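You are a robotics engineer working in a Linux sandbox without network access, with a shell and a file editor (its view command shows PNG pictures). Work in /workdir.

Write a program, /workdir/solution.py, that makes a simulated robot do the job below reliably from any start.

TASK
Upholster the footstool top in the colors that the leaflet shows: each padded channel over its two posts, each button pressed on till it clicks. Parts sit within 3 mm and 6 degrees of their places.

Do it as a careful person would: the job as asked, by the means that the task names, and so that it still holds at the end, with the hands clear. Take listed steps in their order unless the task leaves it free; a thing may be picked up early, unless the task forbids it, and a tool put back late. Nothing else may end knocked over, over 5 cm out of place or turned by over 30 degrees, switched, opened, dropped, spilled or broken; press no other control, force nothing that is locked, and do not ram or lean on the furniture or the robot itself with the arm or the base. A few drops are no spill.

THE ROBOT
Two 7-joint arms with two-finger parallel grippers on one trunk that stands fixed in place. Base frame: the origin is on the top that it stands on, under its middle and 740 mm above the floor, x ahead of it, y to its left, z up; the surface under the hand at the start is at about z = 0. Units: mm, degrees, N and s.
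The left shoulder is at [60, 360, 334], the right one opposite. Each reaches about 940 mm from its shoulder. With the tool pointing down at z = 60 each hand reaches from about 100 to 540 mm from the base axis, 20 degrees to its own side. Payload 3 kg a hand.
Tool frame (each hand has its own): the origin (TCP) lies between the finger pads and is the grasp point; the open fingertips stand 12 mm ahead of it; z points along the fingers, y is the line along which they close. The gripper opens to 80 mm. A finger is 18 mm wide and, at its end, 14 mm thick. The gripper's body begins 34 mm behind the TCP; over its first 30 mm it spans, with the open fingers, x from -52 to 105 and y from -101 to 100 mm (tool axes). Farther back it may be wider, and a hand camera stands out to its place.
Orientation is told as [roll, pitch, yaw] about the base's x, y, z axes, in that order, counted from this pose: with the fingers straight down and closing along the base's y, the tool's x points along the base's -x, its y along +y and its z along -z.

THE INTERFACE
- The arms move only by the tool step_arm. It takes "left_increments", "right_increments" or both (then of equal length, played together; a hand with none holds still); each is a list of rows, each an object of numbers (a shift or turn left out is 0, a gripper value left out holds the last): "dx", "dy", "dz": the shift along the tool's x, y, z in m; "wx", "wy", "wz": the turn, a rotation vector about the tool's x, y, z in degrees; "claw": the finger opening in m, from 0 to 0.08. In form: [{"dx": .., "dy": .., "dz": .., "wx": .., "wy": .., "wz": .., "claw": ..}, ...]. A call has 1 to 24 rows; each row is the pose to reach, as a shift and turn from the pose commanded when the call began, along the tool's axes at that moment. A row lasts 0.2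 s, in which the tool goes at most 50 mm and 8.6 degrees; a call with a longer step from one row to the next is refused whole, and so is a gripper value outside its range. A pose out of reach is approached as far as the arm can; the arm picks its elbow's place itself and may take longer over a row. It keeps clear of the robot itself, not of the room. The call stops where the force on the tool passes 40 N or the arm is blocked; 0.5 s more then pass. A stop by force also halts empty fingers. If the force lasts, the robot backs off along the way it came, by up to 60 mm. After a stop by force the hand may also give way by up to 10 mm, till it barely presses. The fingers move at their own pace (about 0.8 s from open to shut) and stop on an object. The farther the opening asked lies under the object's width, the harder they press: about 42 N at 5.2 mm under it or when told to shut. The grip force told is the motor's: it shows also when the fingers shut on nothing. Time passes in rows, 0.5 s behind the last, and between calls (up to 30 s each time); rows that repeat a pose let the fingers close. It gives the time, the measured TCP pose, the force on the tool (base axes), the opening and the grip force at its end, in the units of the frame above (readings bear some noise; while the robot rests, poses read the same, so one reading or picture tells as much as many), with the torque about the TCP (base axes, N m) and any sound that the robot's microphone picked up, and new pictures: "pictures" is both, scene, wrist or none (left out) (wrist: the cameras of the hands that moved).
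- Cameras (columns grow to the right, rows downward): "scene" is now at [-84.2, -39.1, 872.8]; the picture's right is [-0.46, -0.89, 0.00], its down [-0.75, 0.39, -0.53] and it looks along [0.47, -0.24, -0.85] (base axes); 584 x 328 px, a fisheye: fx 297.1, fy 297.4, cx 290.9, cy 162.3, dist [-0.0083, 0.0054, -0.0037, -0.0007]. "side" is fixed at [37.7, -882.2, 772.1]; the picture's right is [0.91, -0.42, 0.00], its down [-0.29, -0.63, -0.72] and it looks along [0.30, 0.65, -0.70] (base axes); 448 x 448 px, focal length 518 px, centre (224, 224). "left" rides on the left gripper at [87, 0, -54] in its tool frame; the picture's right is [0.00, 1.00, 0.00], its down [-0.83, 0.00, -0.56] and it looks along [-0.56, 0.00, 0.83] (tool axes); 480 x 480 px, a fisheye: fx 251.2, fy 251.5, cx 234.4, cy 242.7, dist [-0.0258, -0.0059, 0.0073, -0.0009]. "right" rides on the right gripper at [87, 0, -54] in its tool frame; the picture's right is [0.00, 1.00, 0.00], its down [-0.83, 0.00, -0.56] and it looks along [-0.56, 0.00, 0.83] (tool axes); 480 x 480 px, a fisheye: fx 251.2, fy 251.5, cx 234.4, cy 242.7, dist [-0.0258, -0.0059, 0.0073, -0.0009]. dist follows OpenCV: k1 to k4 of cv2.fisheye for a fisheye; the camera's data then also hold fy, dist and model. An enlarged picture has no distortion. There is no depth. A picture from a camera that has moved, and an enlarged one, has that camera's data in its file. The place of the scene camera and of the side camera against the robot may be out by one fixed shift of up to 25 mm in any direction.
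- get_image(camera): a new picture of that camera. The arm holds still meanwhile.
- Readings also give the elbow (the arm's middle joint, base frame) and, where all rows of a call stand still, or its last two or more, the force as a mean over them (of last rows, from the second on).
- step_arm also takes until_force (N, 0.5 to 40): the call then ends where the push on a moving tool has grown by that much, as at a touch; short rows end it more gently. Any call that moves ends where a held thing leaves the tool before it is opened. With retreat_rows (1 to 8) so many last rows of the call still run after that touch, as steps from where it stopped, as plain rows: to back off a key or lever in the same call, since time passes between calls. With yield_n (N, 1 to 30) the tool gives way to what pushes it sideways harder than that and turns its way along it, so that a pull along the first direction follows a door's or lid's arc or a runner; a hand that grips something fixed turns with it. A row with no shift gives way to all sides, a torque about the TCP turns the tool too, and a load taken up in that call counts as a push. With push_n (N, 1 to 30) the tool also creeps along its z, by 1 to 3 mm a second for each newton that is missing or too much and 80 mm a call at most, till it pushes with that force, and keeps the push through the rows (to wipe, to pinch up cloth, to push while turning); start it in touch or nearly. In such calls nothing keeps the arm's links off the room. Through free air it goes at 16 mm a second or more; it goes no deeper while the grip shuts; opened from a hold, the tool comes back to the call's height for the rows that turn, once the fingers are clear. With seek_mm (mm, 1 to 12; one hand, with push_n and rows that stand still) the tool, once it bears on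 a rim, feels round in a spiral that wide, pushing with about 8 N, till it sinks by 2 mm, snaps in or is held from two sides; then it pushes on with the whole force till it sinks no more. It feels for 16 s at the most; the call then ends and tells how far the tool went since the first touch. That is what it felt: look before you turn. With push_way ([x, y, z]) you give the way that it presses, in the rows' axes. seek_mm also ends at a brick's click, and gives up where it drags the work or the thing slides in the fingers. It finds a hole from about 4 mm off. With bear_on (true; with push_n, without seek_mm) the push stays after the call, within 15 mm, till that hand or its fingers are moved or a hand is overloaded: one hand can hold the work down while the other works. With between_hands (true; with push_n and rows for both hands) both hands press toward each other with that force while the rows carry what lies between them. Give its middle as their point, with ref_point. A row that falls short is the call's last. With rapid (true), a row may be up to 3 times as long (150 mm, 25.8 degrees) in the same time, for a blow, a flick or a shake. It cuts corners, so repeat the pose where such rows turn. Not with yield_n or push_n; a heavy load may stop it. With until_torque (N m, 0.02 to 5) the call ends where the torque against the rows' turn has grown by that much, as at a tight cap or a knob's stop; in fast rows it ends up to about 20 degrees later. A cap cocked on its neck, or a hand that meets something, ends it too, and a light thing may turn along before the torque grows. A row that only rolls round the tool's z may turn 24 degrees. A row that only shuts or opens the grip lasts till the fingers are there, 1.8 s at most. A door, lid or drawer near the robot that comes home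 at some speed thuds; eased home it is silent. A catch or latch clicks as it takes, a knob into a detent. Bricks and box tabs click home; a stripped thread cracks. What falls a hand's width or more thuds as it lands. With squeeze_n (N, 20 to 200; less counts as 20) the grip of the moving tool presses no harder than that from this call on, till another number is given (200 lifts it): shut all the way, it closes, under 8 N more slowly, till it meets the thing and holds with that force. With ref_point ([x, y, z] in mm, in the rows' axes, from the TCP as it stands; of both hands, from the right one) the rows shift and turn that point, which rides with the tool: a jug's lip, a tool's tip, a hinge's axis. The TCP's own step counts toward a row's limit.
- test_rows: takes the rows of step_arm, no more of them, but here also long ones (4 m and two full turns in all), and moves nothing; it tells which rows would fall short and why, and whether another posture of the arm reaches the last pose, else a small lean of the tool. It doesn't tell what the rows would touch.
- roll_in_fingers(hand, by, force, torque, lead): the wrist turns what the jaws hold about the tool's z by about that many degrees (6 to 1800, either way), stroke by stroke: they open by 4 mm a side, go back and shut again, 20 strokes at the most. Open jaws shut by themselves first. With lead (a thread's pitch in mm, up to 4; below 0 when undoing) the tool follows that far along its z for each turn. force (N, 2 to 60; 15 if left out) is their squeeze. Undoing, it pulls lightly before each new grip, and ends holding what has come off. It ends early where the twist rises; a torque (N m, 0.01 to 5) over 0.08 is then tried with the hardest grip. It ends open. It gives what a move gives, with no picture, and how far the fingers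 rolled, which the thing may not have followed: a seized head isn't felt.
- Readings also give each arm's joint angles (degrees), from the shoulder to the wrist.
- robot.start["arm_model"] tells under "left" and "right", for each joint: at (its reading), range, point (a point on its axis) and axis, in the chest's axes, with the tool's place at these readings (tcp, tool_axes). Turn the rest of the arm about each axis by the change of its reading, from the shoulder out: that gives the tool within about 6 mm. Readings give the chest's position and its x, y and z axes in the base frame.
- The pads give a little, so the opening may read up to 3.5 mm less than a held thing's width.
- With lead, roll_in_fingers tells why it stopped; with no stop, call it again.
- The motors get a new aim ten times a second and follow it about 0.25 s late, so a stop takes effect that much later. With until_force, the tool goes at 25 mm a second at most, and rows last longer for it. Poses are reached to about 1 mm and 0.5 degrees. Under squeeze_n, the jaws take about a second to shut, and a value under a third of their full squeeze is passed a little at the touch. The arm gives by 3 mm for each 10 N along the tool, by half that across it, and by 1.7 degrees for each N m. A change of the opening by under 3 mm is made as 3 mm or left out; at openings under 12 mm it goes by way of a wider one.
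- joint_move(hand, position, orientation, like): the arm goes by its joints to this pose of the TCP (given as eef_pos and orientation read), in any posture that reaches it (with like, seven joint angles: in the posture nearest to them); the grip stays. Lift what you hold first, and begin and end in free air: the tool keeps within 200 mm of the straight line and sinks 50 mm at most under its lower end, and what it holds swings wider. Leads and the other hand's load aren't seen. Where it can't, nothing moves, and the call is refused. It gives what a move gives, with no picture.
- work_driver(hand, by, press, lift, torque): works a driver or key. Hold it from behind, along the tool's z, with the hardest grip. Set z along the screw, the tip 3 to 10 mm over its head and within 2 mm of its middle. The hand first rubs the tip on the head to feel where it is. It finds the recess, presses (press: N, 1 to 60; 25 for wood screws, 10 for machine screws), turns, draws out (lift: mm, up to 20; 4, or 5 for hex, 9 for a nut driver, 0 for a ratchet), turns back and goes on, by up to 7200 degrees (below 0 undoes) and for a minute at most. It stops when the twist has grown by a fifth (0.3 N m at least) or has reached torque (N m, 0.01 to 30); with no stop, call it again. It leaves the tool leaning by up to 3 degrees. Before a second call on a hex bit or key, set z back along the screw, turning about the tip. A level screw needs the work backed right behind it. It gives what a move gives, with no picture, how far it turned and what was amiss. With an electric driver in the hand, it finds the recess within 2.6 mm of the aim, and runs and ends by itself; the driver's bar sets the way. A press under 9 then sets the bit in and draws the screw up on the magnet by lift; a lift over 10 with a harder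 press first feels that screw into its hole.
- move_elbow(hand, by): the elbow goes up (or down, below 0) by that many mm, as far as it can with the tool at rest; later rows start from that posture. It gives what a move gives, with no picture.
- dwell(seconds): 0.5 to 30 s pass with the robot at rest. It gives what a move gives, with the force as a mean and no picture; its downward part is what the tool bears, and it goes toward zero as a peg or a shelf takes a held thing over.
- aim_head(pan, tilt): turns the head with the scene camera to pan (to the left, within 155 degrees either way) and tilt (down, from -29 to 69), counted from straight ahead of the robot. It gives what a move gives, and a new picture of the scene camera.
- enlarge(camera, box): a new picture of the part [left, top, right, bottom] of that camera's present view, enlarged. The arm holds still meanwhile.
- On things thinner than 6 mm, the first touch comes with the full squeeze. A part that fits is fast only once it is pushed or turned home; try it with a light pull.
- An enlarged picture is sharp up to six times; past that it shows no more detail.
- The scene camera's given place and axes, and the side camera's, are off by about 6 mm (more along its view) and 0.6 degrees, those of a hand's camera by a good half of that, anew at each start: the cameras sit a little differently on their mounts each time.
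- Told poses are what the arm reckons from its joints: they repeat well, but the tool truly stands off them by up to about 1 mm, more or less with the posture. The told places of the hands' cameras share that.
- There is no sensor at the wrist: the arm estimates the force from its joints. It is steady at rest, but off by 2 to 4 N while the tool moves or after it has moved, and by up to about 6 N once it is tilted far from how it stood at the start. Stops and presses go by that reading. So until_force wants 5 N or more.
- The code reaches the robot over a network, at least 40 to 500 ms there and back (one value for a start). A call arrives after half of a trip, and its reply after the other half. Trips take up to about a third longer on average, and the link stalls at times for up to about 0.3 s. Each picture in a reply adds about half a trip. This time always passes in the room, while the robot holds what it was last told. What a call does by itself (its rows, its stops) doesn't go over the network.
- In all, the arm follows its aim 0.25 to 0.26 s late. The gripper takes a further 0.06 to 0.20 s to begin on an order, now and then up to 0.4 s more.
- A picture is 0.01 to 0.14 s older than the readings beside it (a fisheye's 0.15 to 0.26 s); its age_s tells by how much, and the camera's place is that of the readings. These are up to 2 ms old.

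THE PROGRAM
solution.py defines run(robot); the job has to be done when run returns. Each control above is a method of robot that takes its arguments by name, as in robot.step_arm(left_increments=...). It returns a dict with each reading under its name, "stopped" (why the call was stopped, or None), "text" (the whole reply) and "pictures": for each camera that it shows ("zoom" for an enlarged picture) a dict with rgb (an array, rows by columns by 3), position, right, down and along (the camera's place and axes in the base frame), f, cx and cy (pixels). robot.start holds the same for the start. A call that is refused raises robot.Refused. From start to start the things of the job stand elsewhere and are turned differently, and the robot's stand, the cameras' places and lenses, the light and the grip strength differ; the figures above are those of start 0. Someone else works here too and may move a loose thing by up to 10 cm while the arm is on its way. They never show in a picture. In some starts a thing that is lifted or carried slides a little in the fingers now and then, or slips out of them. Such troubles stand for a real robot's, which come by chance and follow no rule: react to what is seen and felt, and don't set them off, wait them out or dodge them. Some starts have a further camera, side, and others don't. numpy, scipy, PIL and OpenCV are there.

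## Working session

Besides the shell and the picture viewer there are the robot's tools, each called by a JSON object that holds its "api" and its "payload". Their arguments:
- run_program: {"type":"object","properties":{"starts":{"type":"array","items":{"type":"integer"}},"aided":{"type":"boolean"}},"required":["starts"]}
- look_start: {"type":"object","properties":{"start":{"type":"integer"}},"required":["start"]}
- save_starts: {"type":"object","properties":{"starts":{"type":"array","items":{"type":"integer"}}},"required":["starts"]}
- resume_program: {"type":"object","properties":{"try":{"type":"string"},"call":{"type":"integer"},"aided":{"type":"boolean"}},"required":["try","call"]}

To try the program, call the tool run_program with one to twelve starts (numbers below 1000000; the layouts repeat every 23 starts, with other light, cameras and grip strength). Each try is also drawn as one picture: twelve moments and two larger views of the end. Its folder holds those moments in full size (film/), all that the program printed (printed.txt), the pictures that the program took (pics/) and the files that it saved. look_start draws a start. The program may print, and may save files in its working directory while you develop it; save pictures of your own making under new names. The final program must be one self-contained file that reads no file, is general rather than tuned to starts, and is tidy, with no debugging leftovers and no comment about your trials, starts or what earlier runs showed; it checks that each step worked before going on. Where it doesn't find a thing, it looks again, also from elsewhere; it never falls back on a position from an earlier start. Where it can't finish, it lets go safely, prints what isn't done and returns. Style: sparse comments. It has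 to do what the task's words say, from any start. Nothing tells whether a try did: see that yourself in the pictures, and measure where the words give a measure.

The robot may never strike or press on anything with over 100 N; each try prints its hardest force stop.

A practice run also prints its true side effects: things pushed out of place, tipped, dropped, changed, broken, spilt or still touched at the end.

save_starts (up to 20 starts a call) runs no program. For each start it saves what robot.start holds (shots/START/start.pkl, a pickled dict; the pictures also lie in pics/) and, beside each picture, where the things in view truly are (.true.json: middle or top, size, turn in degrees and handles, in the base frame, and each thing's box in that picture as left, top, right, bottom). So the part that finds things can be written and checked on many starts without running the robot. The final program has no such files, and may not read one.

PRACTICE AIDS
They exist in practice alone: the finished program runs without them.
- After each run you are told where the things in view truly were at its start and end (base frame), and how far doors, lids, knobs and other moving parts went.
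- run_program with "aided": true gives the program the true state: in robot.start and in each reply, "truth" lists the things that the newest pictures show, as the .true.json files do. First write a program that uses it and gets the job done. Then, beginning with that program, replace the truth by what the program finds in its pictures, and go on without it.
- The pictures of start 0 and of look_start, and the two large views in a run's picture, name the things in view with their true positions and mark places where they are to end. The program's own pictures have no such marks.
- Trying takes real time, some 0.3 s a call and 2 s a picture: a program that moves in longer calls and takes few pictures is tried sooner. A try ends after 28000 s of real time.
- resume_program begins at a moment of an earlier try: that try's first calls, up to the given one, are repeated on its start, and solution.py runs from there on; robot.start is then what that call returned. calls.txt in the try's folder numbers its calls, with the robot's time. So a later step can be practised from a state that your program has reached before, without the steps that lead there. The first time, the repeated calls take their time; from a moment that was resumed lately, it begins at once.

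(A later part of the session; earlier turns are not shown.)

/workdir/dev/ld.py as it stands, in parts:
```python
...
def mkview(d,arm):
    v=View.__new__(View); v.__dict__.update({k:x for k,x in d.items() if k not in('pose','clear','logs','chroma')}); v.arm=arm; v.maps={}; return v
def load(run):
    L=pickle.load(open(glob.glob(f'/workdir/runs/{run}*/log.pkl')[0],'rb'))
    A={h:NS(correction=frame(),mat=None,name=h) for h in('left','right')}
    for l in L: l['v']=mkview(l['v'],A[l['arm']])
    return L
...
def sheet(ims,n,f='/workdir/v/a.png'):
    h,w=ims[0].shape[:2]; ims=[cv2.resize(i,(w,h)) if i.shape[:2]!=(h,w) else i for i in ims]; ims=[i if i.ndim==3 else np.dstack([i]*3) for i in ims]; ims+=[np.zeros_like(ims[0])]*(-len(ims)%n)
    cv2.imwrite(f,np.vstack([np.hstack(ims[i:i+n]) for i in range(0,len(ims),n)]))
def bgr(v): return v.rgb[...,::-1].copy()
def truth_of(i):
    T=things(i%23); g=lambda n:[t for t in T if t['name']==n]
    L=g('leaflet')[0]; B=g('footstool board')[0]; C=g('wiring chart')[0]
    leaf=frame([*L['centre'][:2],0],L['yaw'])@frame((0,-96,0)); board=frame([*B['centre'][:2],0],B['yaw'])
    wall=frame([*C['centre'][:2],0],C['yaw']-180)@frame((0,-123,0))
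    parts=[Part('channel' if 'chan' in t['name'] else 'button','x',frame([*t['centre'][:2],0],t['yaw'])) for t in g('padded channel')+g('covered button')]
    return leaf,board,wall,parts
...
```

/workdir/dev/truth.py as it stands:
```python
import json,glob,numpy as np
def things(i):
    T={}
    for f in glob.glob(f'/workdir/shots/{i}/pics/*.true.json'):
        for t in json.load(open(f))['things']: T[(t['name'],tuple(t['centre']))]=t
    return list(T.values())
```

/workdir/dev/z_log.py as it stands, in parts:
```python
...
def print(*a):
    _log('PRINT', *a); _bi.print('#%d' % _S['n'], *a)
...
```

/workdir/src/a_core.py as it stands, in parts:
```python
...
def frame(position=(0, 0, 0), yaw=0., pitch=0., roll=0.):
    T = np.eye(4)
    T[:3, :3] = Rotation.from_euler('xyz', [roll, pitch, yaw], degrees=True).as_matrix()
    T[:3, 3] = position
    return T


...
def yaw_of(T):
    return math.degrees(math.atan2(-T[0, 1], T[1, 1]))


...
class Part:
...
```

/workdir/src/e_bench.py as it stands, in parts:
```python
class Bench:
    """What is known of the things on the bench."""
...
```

```bash
cd /workdir; cat src/f_job.py
```

```text
class Job:
    OVERVIEWS = ((260, -40, 410), 22), ((300, 120, 410), -25), ((300, -200, 410), 20), ((380, 0, 410), 70)

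    def __init__(self, robot):
        self.rig, self.bench = Rig(robot), Bench()
        self.arms = self.rig.arms
        self.design, self.barred = None, []

    def space(self, arm, spot=None, opening=None, load=None, taking=None, placing=False):
        """With a spot, the other arm is taken to be parked for work there."""
        rig, bench, other = self.rig, self.bench, self.rig.other(arm)
        q = rig.angles(other) if spot is None else parking(other, spot, rig.angles(other))
        centres, radii = other.balls(q[None], other.riding(rig.width(other), other.held))
        blocks, work = bench.fixtures() + bench.loose(taking), bench.work()
        if not placing:
            blocks, work = blocks + work, [taking.block()] if taking else []
        return Space(arm, blocks, (centres[0], radii), opening or rig.width(arm), load or arm.held, work)

    def way(self, arm, pose, load, opening, limit=50, **purpose):
        goals = [goal for goal in tool_goals(pose, load) if not any(
            arm is who and apart(goal, T) < 30 and np.abs(goal - T)[:3, :3].max() < .2 for who, T in self.barred)]
        if goals:
            return self.space(arm, pose[:3, 3], opening, load, **purpose).way(goals, self.rig.angles(arm), limit)

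    def leave(self, arm):
        """Back out to free air."""
        if arm.way_out:
            legs, arm.way_out = arm.way_out, []
            self.rig.move(arm, *legs, step=15, hold=0)

    def go(self, arm, q):
        self.leave(arm)
        if np.abs(self.rig.angles(arm) - q).max() < .02:
            return
        route = self.space(arm).route(self.rig.angles(arm), q)
        if route is None:
            raise Trouble(f'the {arm.name} arm finds no clear route')
        for node in route:
            for hop in hops(arm, self.rig.angles(arm), node):
                self.rig.hop(arm, hop)

    def travel(self, arm, q, spot):
        """To the posture, for work at the spot; the other arm makes room first."""
        rig, other = self.rig, self.rig.other(arm)
        self.leave(arm)
        wait = parking(other, spot, rig.angles(other))
        if np.abs(rig.angles(other) - wait).max() > .1:
            if self.space(other).free(wait[None]) < 0 or apart(rig.pose(arm), frame(other.points[0])) < 330:
                self.go(arm, PARKED[0])
            self.go(other, wait)
        self.go(arm, q)
        rig.call('dwell', seconds=.5)

    def enter(self, arm, way):
        try:
            self.travel(arm, way.q, way.goal[:3, 3])
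            if not self.rig.reaches(arm, way.near, way.goal):
                raise Trouble(f'the {arm.name} arm would fall short')
        except Trouble:
            self.barred.append((arm, way.goal))
            raise

    def visit(self, arm, poses):
        """Goes to one of the poses in free air, if it can."""
        postures = self.space(arm, poses[0][:3, 3]).postures(poses, self.rig.angles(arm), 12)[0]
        if len(postures):
            self.travel(arm, postures[0], poses[0][:3, 3])
        return len(postures) > 0

    def look(self, arm):
        view = self.rig.view(arm)
        self.bench.note(view)
        return view

    def get_bearings(self):
        rig, bench, views = self.rig, self.bench, []
        for arm in self.arms:
            pose = rig.pose(arm)
            rig.move(arm, shifted(pose, (0, 0, max(0, 410 - pose[2, 3]))), step=35, opening=80)
        views += [rig.view(arm) for arm in self.arms]
        for position, yaw in self.OVERVIEWS:
            if self.visit(self.arms[0], [tool(position, yaw, -5)]):
                views.append(rig.view(self.arms[0]))
                leaflet, fit = find_leaflet(views[-1:])
                board, match = find_board(views[-1:], bench.channels)
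                if fit > .75 and match > .6:
                    bench.leaflet, bench.board, bench.wall = leaflet, board, find_wall(views, leaflet)[0]
                    break
        else:
            raise Trouble('the leaflet and the board are not both in sight')
        for arm in self.arms:
            views += self.persist(self.calibrate, arm) or []
        views += self.read_leaflet(views)
        facing = [v for v in views if apply(inverse(face_of(bench.leaflet)), v.eye)[2] > 100]
        bench.leaflet = find_leaflet(facing, bench.leaflet)[0]
        bench.wall = find_wall(views, bench.leaflet)[0]
        for view in views:
            bench.note(view)

    def calibrate(self, arm):
        """Finds how the hand's camera sits, from views of the posts at several turns of the wrist."""
        rig, bench = self.rig, self.bench
        centre = bench.board[:3, 3] + (0, 0, 135)
        space = self.space(arm, centre)
        postures = space.postures([tool(centre, yaw) for yaw in range(0, 360, 24)], rig.angles(arm))[0]
        sweeps = (q + np.outer((-1, 0, 1), np.eye(7)[6]) * swing for swing in (1.2, .8, .4) for q in postures)
        sweep = next((s for s in sweeps if ((s > arm.low) & (s < arm.high))[:, 6].all() and space.free(s).min() > 0), None)
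        if sweep is None:
            raise Trouble(f'the {arm.name} arm does not get over the board')
        views = []
        for q in sweep:
            self.travel(arm, q, centre)
            views.append(rig.view(arm))
        bench.board = find_board(views[-1:], bench.channels, bench.board, 120)[0]
        board = find_board(views, bench.channels, bench.board, 12)[0]
        for _ in range(2):
            sights = [(view, find_tips(view, board, bench.open_posts())) for view in views]
            if sum(len(tips) for _, tips in sights) < 12:
                raise Trouble('too few posts show')
            board, errors = fit_board(sights, board, arm)
        if np.median(errors) > 1:
            arm.correction = frame()
            raise Trouble('the views of the posts disagree')
        bench.board = board
        return views

    def read_leaflet(self, views):
        """Reads the colours from close by; gives the new views."""
        bench, new = self.bench, []
        for x, y, z in ((100, -110, 240), (0, -120, 280), (140, -160, 300), (60, -200, 330)):
            poses = [bench.leaflet @ tool((x, y, z), 90 + turn, -15) for turn in (0, -20, 20)]
            arm = next((arm for arm in self.arms[::-1] if self.visit(arm, poses)), None)
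            if arm:
                new.append(self.rig.view(arm))
                self.design = read_design(new[-1], find_leaflet(new[-1:], bench.leaflet)[0])
                if self.design:
                    return new
        raise Trouble('the leaflet cannot be read')

    def scout(self):
        """Takes the look that promises most."""
        rig, bench = self.rig, self.bench
        worth = bench.wanted()
        cells, worth = bench.CELLS[worth > worth.max() / 100], worth[worth > worth.max() / 100]
        spots = cells[rng.choice(len(cells), 150, p=worth / worth.sum())]
        poses = np.array([tool(spot + (*rng.normal(0, 90, 2), rng.uniform(200, 330)), rng.uniform(0, 360)) for spot in spots])
        options = []
        for arm in self.arms:
            space, now = self.space(arm, bench.board[:3, 3]), rig.angles(arm)
            q, index = space.postures(poses[space.hand(poses, TRANSIT).min(-1) > 5], now, 2)
            for q in q[np.sort(np.unique(index, return_index=True)[1])][:30]:
                seen = bench.well_seen(rig.preview(arm, q), cells)
                switch = 1.3 if np.abs(PARKED - now).max(1).min() < .1 else 1
                options.append((worth[seen].sum() / switch / (3 + space.effort(q[None], now)[0]), arm, q))
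        if not options:
            raise Trouble('there is nowhere to look from')
        _, arm, q = max(options, key=lambda option: option[0])
        self.travel(arm, q, arm.forward(q[None])[0, :3, 3])
        self.look(arm)

    def locate(self, kind, colour):
        """The known parts of that sort, the surest first; looks around until there is one."""
        for looks in range(13):
            parts = sorted((p for p in self.bench.parts if (p.kind, p.colour) == (kind, colour)), key=lambda p: -p.score)
            if parts and parts[0].score > .3 - .03 * looks:
                return [p for p in parts if p.score > parts[0].score / 4]
            self.scout()
        raise Trouble(f'no {colour} {kind} is in sight')

    def plan(self, part, seat):
        """The cheapest way to take the part, and whether it can go straight on to its seat from that grip."""
        best, limit = None, 50
        for grip in GRIPS[part.kind]:
            for arm in self.arms:
                if grip.penalty + .3 > limit:
                    return best
                base = grip.penalty + .25 * (np.abs(PARKED - self.rig.angles(arm)).max(1).min() < .1)
                way = self.way(arm, part.pose, grip.load(swept=False), grip.opening, limit - base, taking=part)
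                if way:
                    detour = 1.5 + self.best_placing(part.kind, seat)[0]
                    onward = grip.places and self.placing(arm, replace(grip, side=0), seat)
                    direct = bool(onward) and onward + grip.penalty < detour
                    cost = base + way.cost + (onward + grip.penalty if direct else detour) - detour + 1.5
                    if cost < limit:
                        best, limit = (arm, grip, way, direct), cost
        return best

    def placing(self, arm, grip, seat):
        """The cost of bringing a part to its seat in that grip; None if it can't be done."""
        key = arm.name, grip, tuple(np.round((self.bench.board @ seat)[:2, 3] / 5)), len(self.barred)
        if key not in self.costs:
            way = self.way(arm, self.bench.board @ seat, grip.load(), grip.opening, placing=True)
            self.costs[key] = way and way.cost
        return self.costs[key]

    def best_placing(self, kind, seat):
        best = 50, None, None
        for grip, arm in itertools.product(GRIPS[kind], self.arms):
            if grip.places and not grip.side and 2 * grip.penalty + .3 < best[0]:
                cost = self.placing(arm, grip, seat)
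                if cost and cost + 2 * grip.penalty < best[0]:
                    best = cost + 2 * grip.penalty, arm, grip
        return best

    def sight(self, arm, part, reach):
        """Looks at the part from close by and corrects its pose."""
        planned, view = part.pose, self.look(arm)
        if part in self.bench.parts:
            if part.kind == 'channel':
                pose = find_channel(view, part.pose, part.colour, reach, np.array([reach, reach, .5, reach / 2, .1]))
            else:
                pose = find_button(view, part.pose, part.colour, grid(*[np.arange(-reach, reach, .4)] * 2).reshape(-1, 3))
            if pose is not None:
                turn = (yaw_of(pose) - yaw_of(planned) + 90) % 180 - 90 if part.kind == 'channel' else 0
                part.pose, part.score = frame((*pose[:2, 3], planned[2, 3]), yaw_of(planned) + turn), 2.5
                return
            self.bench.lose(part)
        raise Trouble(f'the {part} is not where it was')

    def pick(self, arm, part, grip, way):
        rig, planned = self.rig, part.pose
        self.leave(arm)
        if abs(rig.width(arm) - grip.opening) > 1.5:
            rig.jaws(arm, grip.opening)
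        self.enter(arm, way)
        for reach in (14, 6):
            self.sight(arm, part, reach)
            near, goal = (part.pose @ inverse(planned) @ T for T in (way.near, way.goal))
            slack = self.space(arm, taking=part).hand(np.array([near, goal]), CLOSE).min()
            if slack < -1 or apart(goal, way.goal) > 25:
                raise Trouble(f'the {part} calls for another approach')
            arm.way_out = [way.gate]
            if reach > 6:
                rig.move(arm, near, step=12, hold=2)
        arm.way_out = [near, way.gate]
        rig.move(arm, near, goal, step=5, until_force=9)
        if np.linalg.norm((rig.pose(arm) - goal)[:3, 3]) > 2.5:
            self.barred.append((arm, goal))
            raise Trouble(f'the hand does not get down to the {part}')
        rig.jaws(arm, 0)
        if abs(rig.width(arm) - SIZE[part.kind][0] + 1.3) > 3:
            rig.jaws(arm, grip.opening)
            raise Trouble(f'the grip on the {part} is wrong')
        self.bench.parts.remove(part)
        in_hand = inverse(rig.pose(arm)) @ part.pose
        arm.held = grip.load(part.colour)
        arm.held.pose[[0, 2], 3] = in_hand[[0, 2], 3]
        self.check_load(arm, rig.view(arm))
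        self.leave(arm)

    def check_load(self, arm, view):
        """Measures how the part sits in the fingers."""
        held, hand = arm.held, self.rig.pose(arm)
        pose = hand @ held.pose
        if held.kind == 'channel':
            pose = find_channel(view, pose, held.colour, 8, np.array([.5, 5, .7, .5, .5]))
        else:
            shifts = grid(np.arange(-1, 1.1, .25), np.arange(-7, 7, .15)).reshape(-1, 3) @ pose[:3, :3].T
            pose = find_button(view, pose, held.colour, shifts, hand[:3, 1])
        if pose is not None:
            held.pose = inverse(hand) @ pose
        return pose is not None

    def release(self, arm):
        part, arm.held = arm.held, None
        part.pose = self.rig.pose(arm) @ part.pose
        self.rig.jaws(arm, OPENING[part.kind])
        return part

    def set_down(self, arm, seat=None):
        """Lays the held part on the mat; given a seat, where it can be taken in a grip that suits the seat."""
        rig, held = self.rig, arm.held
        _, taker, grip = self.best_placing(held.kind, seat) if seat is not None else (0, None, None)
        options = []
        for pose in self.bench.free_spots(held.kind, rig.pose(arm)[:3, 3])[:120:3]:
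            way = self.way(arm, pose, held, OPENING[held.kind])
            onward = way and taker and self.way(taker, pose, grip.load(), grip.opening)
            if way and (onward or not taker):
                options.append((way.cost + (onward.cost if taker else 0), len(options), way))
                if options[-1][0] < 1.5 + len(options) / 4:
                    break
        if not options:
            raise Trouble(f'there is no room to lay the {held} down')
        way = min(options)[2]
        self.enter(arm, way)
        self.look(arm)
        arm.way_out = [way.near, way.gate]
        rig.move(arm, way.near, step=12, hold=0)
        rig.move(arm, way.goal, step=5, until_force=7)
        if (rig.pose(arm) @ held.pose)[2, 3] > 9:
            raise Trouble(f'something is in the way of the {held}')
        part = self.release(arm)
        part.pose = frame((*part.pose[:2, 3], 0), yaw_of(part.pose))
        self.bench.parts.append(part)
        self.leave(arm)

    def fetch(self, kind, colour, seat):
        """Takes such a part in a grip that suits the seat; gives the arm."""
        for _ in range(3):
            part, plan = next(((p, plan) for p in self.locate(kind, colour) if (plan := self.plan(p, seat))), (None, None))
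            if not plan:
                self.scout()
                raise Trouble(f'no hand gets at the {colour} {kind}')
            arm, grip, way, direct = plan
            self.pick(arm, part, grip, way)
            if direct:
                return arm
            self.set_down(arm, seat)
        raise Trouble(f'no grip on the {colour} {kind} suits its place')

    def check_board(self, view):
        """Finds the board anew; tells whether its posts showed."""
        bench = self.bench
        board, match = find_board([view], bench.channels, bench.board, 6)
        if match < .55:
            board, match = find_board([view], bench.channels, bench.board, 130)
        if match > .55 and apart(board, bench.board) > 6:
            bench.board = board
        level = frame((*bench.board[:2, 3], 0), yaw_of(bench.board))
        tips = find_tips(view, level, bench.open_posts())
        if tips:
            bench.board = fit_board([(view, tips)], level, focus=view.tool[:3, 3])[0]
        return bool(tips)

    def line_up(self, arm, seat, height):
        """Brings the held part over the seat, by sight; gives the tool's pose for the seat."""
        rig, bench = self.rig, self.bench
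        for _ in range(5):
            view = rig.view(arm)
            if not self.check_load(arm, view):
                raise Trouble(f'the {arm.held} has shifted in the fingers')
            if not self.check_board(view):
                raise Trouble('the posts do not show')
            aim = bench.board @ seat @ inverse(arm.held.pose)
            hover = shifted(aim, (0, 0, height - seat[2, 3]))
            off = np.linalg.norm((hover - rig.pose(arm))[:3, 3])
            if off < 2.5:
                return aim
            if self.space(arm, placing=True).hand(np.array([hover, aim]), CLOSE).min() < -2 or off > 200:
                raise Trouble('the board calls for another approach')
            rig.move(arm, hover, step=12, hold=2)
        raise Trouble(f'the {arm.held} does not settle over its place')

    def thread(self, arm, seat):
        """Lowers the held part onto its posts and lets go."""
        rig, bench, held = self.rig, self.bench, arm.held
        way = self.way(arm, bench.board @ seat, held, OPENING[held.kind], placing=True)
        if not way:
            raise Trouble(f'the {held} cannot be brought to its place in this grip')
        self.enter(arm, way)
        seat = seat @ frame(yaw=yaw_of(inverse(bench.board) @ way.goal @ held.pose))
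        height, threaded = (TIP_Z + 8, 38) if held.kind == 'channel' else (TIP_Z + 24, 46.5)
        for miss in (0, 2, -2, 4, -4):
            aim = self.line_up(arm, seat, height)
            aim = shifted(aim, miss * (aim @ held.pose)[:3, 1])
            above = shifted(aim, (0, 0, TIP_Z + 6 - seat[2, 3]))
            arm.way_out = [shifted(aim, (0, 0, 70))]
            rig.move(arm, above, step=8, hold=0)
            rig.move(arm, above, shifted(aim, (0, 0, -1)), step=4, until_force=7)
            if (rig.pose(arm) @ held.pose)[2, 3] < threaded:
                return self.release(arm)
            rig.move(arm, shifted(aim, (0, 0, height - seat[2, 3])), step=10, hold=2)
        raise Trouble(f'the {held} does not go on')

    def press(self, arm, top, force):
        """Presses on the point with shut fingers; gives the height at which they stopped."""
        rig = self.rig
        lowest = np.array([(x, 0, FINGERTIP) for x in (-9, 9)])
        goal = rig.pose(arm)
        goal[:3, 3] = top - (0, 0, apply(goal, lowest)[:, 2].min() - goal[2, 3])
        rig.move(arm, shifted(rig.pose(arm), (0, 0, goal[2, 3] + 10 - rig.pose(arm)[2, 3])), step=10, hold=0)
        if rig.width(arm) > 3:
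            rig.jaws(arm, 0)
        arm.way_out = [shifted(goal, (0, 0, 50))]
        rig.move(arm, shifted(goal, (0, 0, 6)), step=10, hold=0)
        rig.move(arm, shifted(goal, (0, 0, -4 - force / 3)), step=1.5, hold=0, until_force=force)
        return apply(rig.pose(arm), lowest)[:, 2].min()

    def lay_channel(self, slot):
        bench, colour = self.bench, self.design[0][slot]
        seat = bench.seat('channel', slot)
        arm = self.fetch('channel', colour, seat)
        self.thread(arm, seat)
        bench.channels[slot] = colour
        self.leave(arm)
        view = self.look(arm)
        self.check_board(view)

    def fit_button(self, post):
        bench, colour = self.bench, self.design[1][post]
        seat = bench.seat('button', post)
        arm = self.fetch('button', colour, seat)
        clicks = self.rig.clicks
        self.thread(arm, seat)
        for force in (7, 12, 20, 30):
            self.press(arm, apply(bench.board @ seat, (0, 0, SIZE['button'][2])), force)
            if self.rig.clicks > clicks:
                bench.buttons[post] = colour
                return self.leave(arm)
        raise Trouble(f'the {colour} button does not click')

    def recover(self):
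        for arm in self.arms:
            self.leave(arm)
            if arm.held:
                self.set_down(arm)

    def persist(self, step, *arguments):
        for _ in range(8):
            try:
                self.costs = {}
                self.recover()
                return step(*arguments)
            except Slipped as slip:
                print(slip)
                self.bench.suspect(slip.spot)
            except Trouble as trouble:
                print(trouble)

    def withdraw(self):
        for arm in self.arms:
            self.go(arm, PARKED[0])

    def work(self):
        self.get_bearings()
        for slot in range(len(SLOTS)):
            self.persist(self.lay_channel, slot)
        for post in range(len(POSTS)):
            if self.bench.channels[post // 2]:
                self.persist(self.fit_button, post)


def run(robot):
    job = Job(robot)
    try:
        job.work()
    except Trouble as trouble:
        print(trouble)
    job.persist(job.withdraw)
    bench = job.bench
    undone = [f'channel {k + 1}' for k, colour in enumerate(bench.channels) if not colour]
    undone += [f'button {k + 1}' for k, colour in enumerate(bench.buttons) if not colour]
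    print('Not done: ' + ', '.join(undone) if undone else 'The footstool top is upholstered.')
```

```bash
cd /workdir; cat dev/z_log.py dev/ld.py; ls runs; ls runs/018_start47 runs/018_start43; ls shots | head -50
```

```text
# ---- development log ----
import pickle as _pk, time as _tm, traceback as _tb, builtins as _bi
_L, _T, _S = [], [], {'stack': [], 'rig': None, 'n': 0, 'job': None}
def _f(x):
    if isinstance(x, np.ndarray) and x.shape == (4, 4): return '(%.1f %.1f %.1f y%.1f t%.1f)' % (*x[:3, 3], yaw_of(x), math.degrees(math.acos(min(1, abs(x[2, 2])))))
    if isinstance(x, np.ndarray): return str(np.round(x, 1).tolist())
    if isinstance(x, Arm): return x.name
    if isinstance(x, Part): return str(x) + _f(x.pose) + '%.2f' % x.score
    if isinstance(x, Way): return 'way%.1f' % x.cost + _f(x.goal) + _f(x.gate[:3, 3] - x.near[:3, 3]) + _f(np.degrees(x.q).round())
    if isinstance(x, Grip): return 'grip%d/%d/%d' % (x.lean, x.shift, x.side)
    if isinstance(x, View): return 'v%d' % getattr(x, 'n', -1)
    if isinstance(x, (tuple, list)): return '[' + ' '.join(_f(y) for y in x[:8]) + ']'
    if isinstance(x, dict): return str(list(x))
    if isinstance(x, (float, np.floating)): return '%.2f' % x
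    return str(x)
def _log(*a): _T.append('%4d %6.1f %s%s' % (_S['n'], _S['rig'].state['time'] if _S['rig'] else 0, ' ' * len(_S['stack']), ' '.join(map(str, a))))
def print(*a):
    _log('PRINT', *a); _bi.print('#%d' % _S['n'], *a)
def _wrap(cls, name, after=None, quiet=False):
    g = getattr(cls, name)
    def w(self, *a, **k):
        if not quiet: _log(name, *map(_f, a))
        _S['stack'].append(name)
        try: r = g(self, *a, **k)
        finally: _S['stack'].pop()
        if after: _log(name, '->', after(self, a, r))
        return r
    setattr(cls, name, w)
for _n in ('pick', 'set_down', 'thread', 'scout', 'lay_channel', 'fit_button', 'enter', 'withdraw', 'inspect', 'flip', 'nudge'):
    if hasattr(Job, _n): _wrap(Job, _n)
_wrap(Job, 'calibrate', lambda s, a, r: _f(a[0].correction) + _f(s.bench.board), True)
_wrap(Job, 'get_bearings', lambda s, a, r: _f([s.bench.leaflet, s.bench.wall, s.bench.board]) + str(s.design) + ' '.join(map(_f, s.bench.parts)), True)
_wrap(Job, 'sight', lambda s, a, r: _f(a[1]), True)
_wrap(Job, 'check_load', lambda s, a, r: _f(r) + _f(a[0].held), True)
_wrap(Job, 'check_board', lambda s, a, r: _f(r) + _f(s.bench.board), True)
_wrap(Job, 'press', lambda s, a, r: _f(a[2]) + ' ' + _f(r), True)
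_wrap(Job, 'release', lambda s, a, r: _f(r), True)
_call, _view = Rig.call, Rig.view
def _c(self, control, **k):
    _S['rig'] = self; _S['n'] += 1
    r = _call(self, control, **k)
    if r.get('stopped') or r.get('heard'):
        h = k.get('hand') or ('left' if 'left_increments' in k else 'right')
        _log('   !', control, str(r.get('stopped'))[:70], r.get('heard'), np.round(r[h + '_eef_pos'], 1).tolist(), np.round(r[h + '_contact_force']).tolist())
    return r
def _v(self, arm):
    v = _view(self, arm); v.n = len(_L); b = _S['job'].bench
    _L.append(dict(arm=arm.name, tag='/'.join(_S['stack']), v={k: x for k, x in v.__dict__.items() if k not in ('arm', 'maps')}, correction=arm.correction.copy(), mat=arm.mat, held=arm.held and (arm.held.kind, arm.held.colour, arm.held.pose.copy()),
                   board=b.board, leaflet=b.leaflet, wall=b.wall, channels=list(b.channels), buttons=list(b.buttons), parts=[(p.kind, p.colour, p.pose.copy(), p.score) for p in b.parts], truth=self.state.get('truth'), call=_S['n']))
    _log('view', v.n, _f(v.tool))
    return v
_reach = Rig.reaches
def _r(self, arm, *g):
    _S['n'] += 1
    return _reach(self, arm, *g)
Rig.call, Rig.view, Rig.reaches = _c, _v, _r
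_init, _run = Job.__init__, run
def _i(self, robot): _init(self, robot); _S['job'] = self
Job.__init__ = _i
def run(robot):
    t = _tm.process_time()
    try: _run(robot)
    except Exception: print(_tb.format_exc()[-900:])
    _bi.print('views', len(_L), 'cpu', round(_tm.process_time() - t))
    open('trace.txt', 'w').write('\n'.join(_T))
    for l in _L: l['v']['rgb'] = cv2.imencode('.png', l['v']['rgb'])[1]
    _pk.dump(_L, open('log.pkl', 'wb'))
import sys,pickle,glob,time; sys.path.insert(0,'/workdir/dev')
for f in sorted(glob.glob('/workdir/src/[a-y]_*.py')): exec(compile(open(f).read(),f,'exec'))
from truth import things
from types import SimpleNamespace as NS
def mkview(d,arm):
    v=View.__new__(View); v.__dict__.update({k:x for k,x in d.items() if k not in('pose','clear','logs','chroma')}); v.arm=arm; v.maps={}; return v
def load(run):
    L=pickle.load(open(glob.glob(f'/workdir/runs/{run}*/log.pkl')[0],'rb'))
    A={h:NS(correction=frame(),mat=None,name=h) for h in('left','right')}
    for l in L: l['v']=mkview(l['v'],A[l['arm']])
    return L
def line(im,v,P,col=(0,0,255),k=1,n=12):
    P=np.asarray(P,float); P=np.vstack([np.linspace(a,b,n) for a,b in zip(P,P[1:])])
    cv2.polylines(im,[np.round(((v.project(P)+.5)*k-.5)*16).astype(np.int32)],False,col,1,cv2.LINE_AA,4)
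def sheet(ims,n,f='/workdir/v/a.png'):
    h,w=ims[0].shape[:2]; ims=[cv2.resize(i,(w,h)) if i.shape[:2]!=(h,w) else i for i in ims]; ims=[i if i.ndim==3 else np.dstack([i]*3) for i in ims]; ims+=[np.zeros_like(ims[0])]*(-len(ims)%n)
    cv2.imwrite(f,np.vstack([np.hstack(ims[i:i+n]) for i in range(0,len(ims),n)]))
def bgr(v): return v.rgb[...,::-1].copy()
def truth_of(i):
    T=things(i%23); g=lambda n:[t for t in T if t['name']==n]
    L=g('leaflet')[0]; B=g('footstool board')[0]; C=g('wiring chart')[0]
    leaf=frame([*L['centre'][:2],0],L['yaw'])@frame((0,-96,0)); board=frame([*B['centre'][:2],0],B['yaw'])
    wall=frame([*C['centre'][:2],0],C['yaw']-180)@frame((0,-123,0))
    parts=[Part('channel' if 'chan' in t['name'] else 'button','x',frame([*t['centre'][:2],0],t['yaw'])) for t in g('padded channel')+g('covered button')]
    return leaf,board,wall,parts
RUNS=[('011_start14',14)]+[('013_start%d'%i,i) for i in(26,28,32,33,36,42)]
003_start8
004_start20
005_start20
006_start20
007_start20
008_start20
009_start20
010_start20
011_start14
012_start7
013_start23
013_start26
013_start28
013_start29
013_start32
013_start33
013_start36
013_start42
014_start1
014_start20
015_start10
016_start7
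017_start7
018_start43
018_start47
runs/018_start43:
calls.txt
film
film.png
log.pkl
pics
printed.txt
solution.py
trace.txt

runs/018_start47:
calls.txt
film
film.png
log.pkl
pics
printed.txt
solution.py
trace.txt
0
1
10
11
12
13
14
15
16
17
18
19
2
20
21
22
23
24
25
26
27
28
29
3
30
31
4
5
6
7
8
9
```

```bash
cd /workdir; cat runs/018_start47/printed.txt | cut -c1-250 | head -80; cat dev/truth.py; sed -n 1,150p runs/018_start47/trace.txt | cut -c1-200
```

```text
#106 the right arm has no way there (it found no way there; nothing moved)
#139 the posts do not show
#158 the grey channel slipped out of the fingers
#210 the right arm finds no clear route
#275 no grey channel is in sight
#342 no grey channel is in sight
#402 no grey channel is in sight
#425 the left arm has no way there (it found no way there; nothing moved)
#467 the orange channel does not go on
#474 something is in the way of the orange channel
#481 something is in the way of the orange channel
#488 something is in the way of the orange channel
#495 the orange channel slipped out of the fingers
#514 the posts do not show
#539 the posts do not show
#563 the orange channel slipped out of the fingers
#608 the cream button does not go on
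#630 the left arm has no way there (it found no way there; nothing moved)
#678 the cream button slipped out of the fingers
#780 Not done: channel 3, channel 4, button 5, button 6, button 7, button 8
views 171 cpu 95
import json,glob,numpy as np
def things(i):
    T={}
    for f in glob.glob(f'/workdir/shots/{i}/pics/*.true.json'):
        for t in json.load(open(f))['things']: T[(t['name'],tuple(t['centre']))]=t
    return list(T.values())
   3    2.9  view 0 (607.9 -65.2 409.8 y-0.0 t0.1)
   4    2.9  view 1 (401.3 -486.8 409.9 y-0.0 t0.0)
   8    9.9  view 2 (259.9 -40.5 409.9 y21.9 t5.1)
  11   17.0   view 3 (335.5 -106.1 134.8 y-92.5 t0.1)
  14   20.9   view 4 (335.1 -105.8 134.5 y-24.2 t0.0)
  17   24.6   view 5 (335.1 -105.8 134.7 y44.5 t0.1)
  17   24.6  calibrate -> (-0.5 -3.7 6.3 y0.1 t0.4)(331.9 -104.2 0.0 y-16.2 t0.0)
  23   39.0   view 6 (331.8 -104.3 134.5 y164.5 t0.1)
  26   42.8   view 7 (331.6 -104.3 134.2 y96.1 t0.2)
  29   46.6   view 8 (331.5 -104.1 134.5 y27.3 t0.1)
  29   46.6  calibrate -> (4.2 -7.1 7.3 y-0.2 t1.4)(331.3 -104.1 0.0 y-16.3 t0.0)
  32   51.6  view 9 (398.0 -251.8 239.7 y-23.6 t15.1)
  32   51.6 get_bearings -> [(514.2 -157.6 0.0 y-93.5 t0.0) (739.3 -171.4 0.0 y-89.4 t0.0) (331.3 -104.1 0.0 y-16.3 t0.0)](['teal', 'cream', 'grey', 'orange'], ['cream', 'cream', 'orange', 'orange', '
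  32   51.6 lay_channel 0
  32   51.6  pick right teal channel(314.1 84.3 0.0 y94.1 t0.0)0.39 grip0/0/0 way0.1(314.1 84.3 31.0 y4.1 t0.0)[0.0, 0.0, 50.0][60.0, 17.0, 0.0, 135.0, 0.0, 28.0, 56.0]
  33   55.2   enter right way0.1(314.1 84.3 31.0 y4.1 t0.0)[0.0, 0.0, 50.0][60.0, 17.0, 0.0, 135.0, 0.0, 28.0, 56.0]
  37   58.6    view 10 (314.0 84.7 105.8 y4.0 t0.2)
  37   58.6   sight -> teal channel(313.0 86.1 0.0 y93.2 t0.0)2.50
  39   61.1    view 11 (313.3 86.0 55.6 y3.5 t0.2)
  39   61.1   sight -> teal channel(311.0 86.1 0.0 y93.2 t0.0)2.50
  42   65.2   view 12 (310.5 86.2 31.2 y3.0 t0.4)
  42   65.2   check_load -> Trueteal channel(0.2 -0.0 31.2 y90.0 t0.0)1.00
  43   67.3  thread right (-84.0 0.0 14.0 y-0.0 t0.0)
  43   67.3   enter right way0.4(250.7 -80.4 45.2 y73.7 t0.0)[0.0, 0.0, 50.0][56.0, -8.0, 0.0, 167.0, -0.0, 20.0, -18.0]
  47   71.1   view 13 (250.7 -80.4 120.0 y73.8 t0.1)
  47   71.1   check_load -> Trueteal channel(0.2 0.2 31.2 y90.1 t0.0)1.00
  47   71.1   check_board -> True(330.4 -104.5 0.3 y-17.1 t0.0)
  49   73.3   view 14 (250.1 -79.6 89.4 y72.8 t0.1)
  49   73.3   check_load -> Trueteal channel(0.2 0.2 31.2 y90.1 t0.0)1.00
  49   73.3   check_board -> True(330.1 -105.8 -0.3 y-16.8 t0.0)
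  51   76.2      ! step_arm stopped in row 5 (right hand): the force on the tool changed by as muc None [249.7, -81.2, 77.7] [2.0, -1.0, -1.0]
  53   77.7   view 15 (249.2 -81.7 88.8 y73.3 t0.1)
  53   77.7   check_load -> Trueteal channel(0.2 0.2 31.2 y90.1 t0.0)1.00
  53   77.7   check_board -> True(329.7 -105.9 -0.2 y-16.5 t0.0)
  55   80.6      ! step_arm stopped in row 5 (right hand): the force on the tool changed by as muc None [249.1, -80.1, 78.1] [2.0, -0.0, -1.0]
  57   82.0   view 16 (250.7 -79.7 89.7 y73.4 t0.2)
  57   82.0   check_load -> Trueteal channel(-0.1 0.2 31.2 y90.1 t0.0)1.00
  57   82.0   check_board -> True(330.4 -105.5 -0.2 y-16.5 t0.0)
  59   86.6      ! step_arm stopped in row 13 (right hand): the force on the tool changed by as mu None [249.7, -83.5, 45.4] [3.0, -0.0, -0.0]
  60   87.8   release -> teal channel(249.4 -83.4 14.2 y-16.2 t0.3)1.00
  62   90.0  view 17 (249.7 -84.2 115.2 y73.5 t0.0)
  62   90.0  check_board -> True(330.4 -105.0 1.0 y-16.3 t0.0)
  62   90.0 lay_channel 1
  62   90.0  pick right cream channel(485.5 178.9 0.0 y78.1 t0.0)0.47 grip0/0/0 way0.1(485.5 178.9 31.0 y-11.9 t0.0)[0.0, 0.0, 50.0][52.0, 40.0, -0.0, 94.0, 0.0, 46.0, 64.0]
  62   90.0   enter right way0.1(485.5 178.9 31.0 y-11.9 t0.0)[0.0, 0.0, 50.0][52.0, 40.0, -0.0, 94.0, 0.0, 46.0, 64.0]
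  66   94.7    view 18 (485.1 179.5 105.5 y-11.9 t0.1)
  66   94.7   sight -> cream channel(482.6 180.4 0.0 y77.6 t0.0)2.50
  68   97.3    view 19 (482.8 179.9 55.8 y-12.4 t0.3)
  68   97.3   sight -> cream channel(481.2 180.9 0.0 y77.4 t0.0)2.50
  71  101.5   view 20 (481.5 180.7 31.7 y-12.4 t0.2)
  71  101.5   check_load -> Truecream channel(0.7 0.2 31.1 y90.1 t0.5)1.00
  72  103.6  thread right (-28.0 0.0 14.0 y-0.0 t0.0)
  72  103.6   enter right way0.2(304.0 -96.2 46.1 y73.8 t0.5)[0.0, 0.0, 50.0][47.0, -5.0, -0.0, 163.0, -1.0, 22.0, -26.0]
  76  107.8   view 21 (303.8 -95.8 120.4 y73.8 t0.5)
  76  107.8   check_load -> Truecream channel(1.0 0.1 31.0 y89.9 t0.6)1.00
  76  107.8   check_board -> True(331.7 -103.0 0.4 y-17.1 t0.0)
  78  109.9   view 22 (305.4 -93.6 89.7 y72.9 t0.5)
  78  109.9   check_load -> Truecream channel(1.0 0.2 30.9 y90.1 t0.7)1.00
  78  109.9   check_board -> True(330.9 -105.3 -0.6 y-16.4 t0.0)
  80  111.5   view 23 (305.2 -95.9 88.6 y73.5 t0.5)
  80  111.5   check_load -> Truecream channel(1.0 0.2 30.9 y90.1 t0.7)1.00
  80  111.5   check_board -> True(330.6 -105.0 -0.6 y-16.1 t0.0)
  82  114.4      ! step_arm stopped in row 5 (right hand): the force on the tool changed by as muc None [305.0, -95.3, 78.3] [3.0, -1.0, 0.0]
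  84  115.8   view 24 (304.2 -96.5 88.5 y73.9 t0.9)
  84  115.8   check_load -> Truecream channel(1.0 0.2 30.8 y90.1 t0.8)1.00
  84  115.8   check_board -> True(330.7 -104.9 -0.4 y-16.0 t0.0)
  86  118.6      ! step_arm stopped in row 5 (right hand): the force on the tool changed by as muc None [305.3, -94.2, 79.6] [2.0, -2.0, 0.0]
  88  119.8   view 25 (305.3 -94.1 88.6 y74.3 t0.7)
  88  119.8   check_load -> Truecream channel(1.0 0.2 30.7 y90.1 t0.8)1.00
  88  119.8   check_board -> True(330.8 -104.9 -0.7 y-15.9 t0.0)
  90  123.7      ! step_arm stopped in row 10 (right hand): the force on the tool changed by as mu None [304.2, -97.7, 58.3] [2.0, -1.0, 2.0]
  91  125.2   release -> cream channel(303.6 -99.0 27.6 y-15.8 t0.1)1.00
  93  126.6  view 26 (304.1 -98.2 113.9 y74.3 t0.6)
  93  126.6  check_board -> True(330.9 -104.6 0.7 y-16.3 t0.0)
  93  126.6 lay_channel 2
  93  126.6  pick right grey channel(309.3 -376.0 0.0 y87.0 t0.0)0.83 grip0/0/0 way1.3(309.3 -376.0 31.0 y177.0 t0.0)[0.0, 0.0, 50.0][-69.0, 17.0, 77.0, 156.0, 140.0, -26.0, 48.0]
  93  126.6   enter right way1.3(309.3 -376.0 31.0 y177.0 t0.0)[0.0, 0.0, 50.0][-69.0, 17.0, 77.0, 156.0, 140.0, -26.0, 48.0]
  98  133.4    view 27 (309.2 -375.9 106.2 y177.1 t0.1)
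  98  133.4   sight -> grey channel(303.1 -374.8 0.0 y86.7 t0.0)2.50
 100  135.9    view 28 (302.8 -375.1 55.4 y176.5 t0.2)
 100  135.9   sight -> grey channel(305.1 -375.3 0.0 y86.7 t0.0)2.50
 103  140.2   view 29 (305.3 -375.2 31.5 y176.9 t0.3)
 103  140.2   check_load -> Truegrey channel(0.2 0.2 30.8 y90.1 t0.6)1.00
 104  142.4  thread right (28.0 0.0 14.0 y-0.0 t0.0)
 104  142.4   enter right way0.2(358.1 -112.0 45.5 y73.8 t0.6)[0.0, 0.0, 50.0][40.0, -1.0, -0.0, 158.0, -1.0, 23.0, -33.0]
 106  143.9 PRINT the right arm has no way there (it found no way there; nothing moved)
 106  143.9 set_down right
 106  143.9  enter right way0.3(390.5 150.2 30.8 y45.1 t0.6)[0.0, 0.0, 50.0][57.0, 29.0, 0.0, 114.0, 0.0, 38.0, 12.0]
 111  152.6  view 30 (390.9 150.5 105.9 y45.1 t0.5)
 114  157.7  release -> grey channel(390.0 150.7 0.8 y-45.0 t0.5)1.00
 115  159.5 lay_channel 2
 115  159.5  pick left grey channel(390.0 150.7 0.0 y-45.0 t0.0)1.00 grip0/0/0 way0.2(390.0 150.7 31.0 y-135.0 t0.0)[0.0, 0.0, 50.0][32.0, 2.0, -0.0, 158.0, -0.0, 20.0, -103.0]
 116  160.7   enter left way0.2(390.0 150.7 31.0 y-135.0 t0.0)[0.0, 0.0, 50.0][32.0, 2.0, -0.0, 158.0, -0.0, 20.0, -103.0]
 123  171.9    view 31 (389.9 150.5 105.8 y-135.1 t0.2)
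 123  171.9   sight -> grey channel(393.4 152.8 0.0 y-45.2 t0.0)2.50
 125  174.3    view 32 (393.6 152.8 56.1 y-135.1 t0.2)
 125  174.3   sight -> grey channel(393.7 153.0 0.0 y-45.3 t0.0)2.50
 128  178.2   view 33 (393.9 153.3 30.9 y-135.1 t0.2)
 128  178.2   check_load -> Truegrey channel(1.1 -0.2 30.9 y89.9 t0.0)1.00
 129  180.3  thread left (28.0 0.0 14.0 y-0.0 t0.0)
 129  180.3   enter left way0.1(357.6 -113.6 45.6 y-106.4 t0.0)[0.0, 0.0, 50.0][58.0, 21.0, -0.0, 125.0, -0.0, 34.0, -49.0]
 133  183.6   view 34 (357.5 -113.4 120.5 y-106.4 t0.0)
 133  183.6   check_load -> Truegrey channel(0.9 -0.2 31.5 y89.9 t0.4)1.00
 133  183.6   check_board -> True(333.6 -103.4 0.0 y-15.9 t0.0)
 135  185.7   view 35 (360.3 -111.7 90.1 y-105.9 t0.4)
 135  185.7   check_load -> Truegrey channel(0.9 -0.0 31.6 y90.0 t0.5)1.00
 135  185.7   check_board -> True(342.7 -111.8 0.0 y-16.5 t0.0)
 137  187.6   view 36 (369.4 -121.0 89.3 y-106.5 t0.7)
 137  187.6   check_load -> Truegrey channel(1.2 -0.0 31.5 y90.0 t0.4)1.00
 137  187.6   check_board -> True(333.9 -102.0 -2.7 y-15.9 t0.0)
 139  189.6   view 37 (360.9 -109.9 86.6 y-105.9 t0.4)
 139  189.6   check_load -> Truegrey channel(0.9 -0.0 31.6 y90.0 t0.5)1.00
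 139  189.6   check_board -> False(373.1 -117.9 0.0 y-15.0 t0.0)
 139  189.6 PRINT the posts do not show
 139  189.6 set_down left
 139  189.6  enter left way0.1(420.7 390.0 31.6 y0.0 t0.5)[0.0, 0.0, 50.0][-5.0, -1.0, 0.0, 163.0, 0.0, 18.0, -5.0]
 144  195.9  view 38 (420.5 390.3 106.7 y-0.1 t0.5)
 147  200.8  release -> grey channel(419.8 390.1 0.3 y-89.6 t0.4)1.00
 148  202.7 lay_channel 2
 148  202.7  pick left grey channel(419.8 390.1 0.0 y-89.6 t0.0)1.00 grip0/0/0 way0.1(419.8 390.1 31.0 y0.4 t0.0)[0.0, 0.0, 50.0][-5.0, -1.0, -0.0, 163.0, -0.0, 18.0, -4.0]
 148  202.7   enter left way0.1(419.8 390.1 31.0 y0.4 t0.0)[0.0, 0.0, 50.0][-5.0, -1.0, -0.0, 163.0, -0.0, 18.0, -4.0]
 151  203.9    view 39 (419.6 389.6 106.7 y-0.1 t0.5)
 151  203.9   sight -> grey channel(421.2 389.7 0.0 y-89.5 t0.0)2.50
 153  206.4    view 40 (421.2 390.2 56.0 y0.4 t0.3)
 153  206.4   sight -> grey channel(420.7 390.2 0.0 y-89.5 t0.0)2.50
 156  210.8   view 41 (421.0 390.0 30.9 y0.4 t0.4)
 156  210.8   check_load -> Truegrey channel(1.8 -0.1 31.1 y89.8 t0.1)1.00
 157  212.9  thread left (28.0 0.0 14.0 y-0.0 t0.0)
 157  212.9   enter left way0.1(399.8 -126.8 45.1 y-105.1 t0.1)[0.0, 0.0, 50.0][55.0, 25.0, 0.0, 118.0, 0.0, 37.0, -50.0]
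 158  215.2 PRINT the grey channel slipped out of the fingers
 158  215.2 lay_channel 2
 158  215.2  scout
 161  218.1   view 42 (444.4 93.2 219.6 y-95.0 t0.1)
 161  218.1  scout
 164  221.4   view 43 (380.2 159.7 292.5 y-98.1 t0.1)
 164  221.4  scout
 170  230.6   view 44 (-256.6 -17.3 245.1 y-89.3 t0.2)
 170  230.6  scout
 178  250.1   view 45 (486.6 -570.8 269.1 y-43.3 t0.2)
 178  250.1  scout
 181  254.8   view 46 (355.9 -26.3 298.0 y-53.8 t0.1)
 181  254.8  scout
 185  262.9   view 47 (-76.2 -631.8 326.9 y-128.1 t0.2)
 185  262.9  scout
 189  270.5   view 48 (337.2 625.3 223.9 y-92.8 t0.3)
 189  270.5  scout
 195  287.6   view 49 (-253.2 -20.9 228.8 y125.8 t0.0)
 195  287.6  scout
 201  298.9   view 50 (479.3 209.9 269.4 y-124.1 t0.0)
 201  298.9  scout
```

```bash
cd /workdir; cat runs/018_start43/printed.txt | cut -c1-250 | head -80; ls runs/018_start43/pics | head; ls runs/018_start43/pics | wc -l; head -5 runs/018_start43/calls.txt | cut -c1-300; df -h /workdir | tail -1
```

```text
#139 the grey channel does not go on
#185 the grey channel does not go on
#231 the grey channel does not go on
#341 no orange channel is in sight
#416 the right arm has no way there (it found no way there; nothing moved)
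#417 the right arm has no way there (it found no way there; nothing moved)
#462 the cream button is not where it was
#592 the orange button does not go on
#644 the hand does not get down to the teal button
#651 the teal button is not where it was
#699 the teal button is not where it was
#718 the teal button is not where it was
#737 the teal button is not where it was
#747 the teal button is not where it was
#766 the teal button is not where it was
#785 the teal button is not where it was
#811 the teal button is not where it was
#833 the teal button is not where it was
#923 the grey button does not go on
#954 the grey button does not settle over its place
#1005 the grey button does not click
#1015 the grey button is not where it was
#1022 no hand gets at the grey button
#1031 no hand gets at the grey button
#1039 no hand gets at the grey button
#1049 no hand gets at the grey button
#1051 Not done: button 6, button 8
views 247 cpu 118
000_left.json
000_left.png
000_right.json
000_right.png
000_scene.json
000_scene.png
000_side.json
000_side.png
003_left.json
003_left.png
502
1 1.6 s step_arm
2 3.0 s step_arm
3 3.0 s get_image
4 3.1 s get_image
5 5.6 s joint_move
/dev/vda        252G  2.2G   80G   3% /
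```

```bash
cd /workdir; cat >> dev/ld.py <<'EOF'
def load2(run):
    L=pickle.load(open(sorted(glob.glob(f'/workdir/runs/{run}*/log.pkl'))[0],'rb'))
    A={h:NS(correction=frame(),mat=None,name=h) for h in('left','right')}
    for l in L:
        l['v']['rgb']=cv2.imdecode(l['v']['rgb'],1)
        l['v']=mkview(l['v'],A[l['arm']])
    return L
def setup(l):
    v=l['v']; v.arm.correction=l['correction'].copy(); v.arm.mat=l['mat']; return v
def F(x): return '(%.1f %.1f %.1f y%.1f t%.1f)' % (*x[:3, 3], yaw_of(x), math.degrees(math.acos(min(1, abs(x[2, 2])))))
def bench_of(l):
    b=Bench(); b.board,b.leaflet,b.wall,b.channels,b.buttons=l['board'],l['leaflet'],l['wall'],list(l['channels']),list(l['buttons'])
    b.parts=[Part(*p) for p in l['parts']]; return b
def label(im,s): cv2.putText(im,str(s),(4,16),0,.55,(0,255,255),1,cv2.LINE_AA); return im
EOF
export OMP_NUM_THREADS=1 OPENBLAS_NUM_THREADS=1
cat > dev/u1.py <<'EOF'
exec(open('/workdir/dev/ld.py').read())
for s in (47,43):
    print(s,F(truth_of(s)[1]),[ (t['centre'],t['yaw']) for t in things(s%23) if t['name']=='footstool board'])
L=load2('018_start47')
ims=[label(bgr(L[i]['v']),i) for i in (3,4,5,6,7,8,13,14,34,35,36,37)]
sheet(ims,4)
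EOF
python3 dev/u1.py
```

```text
47 (333.0 -103.0 0.0 y-16.0 t0.0) [([333.0, -103.0, 25.0], -16.0)]
43 (274.0 -26.0 0.0 y-2.0 t0.0) [([274.0, -26.0, 25.0], -2.0)]
```

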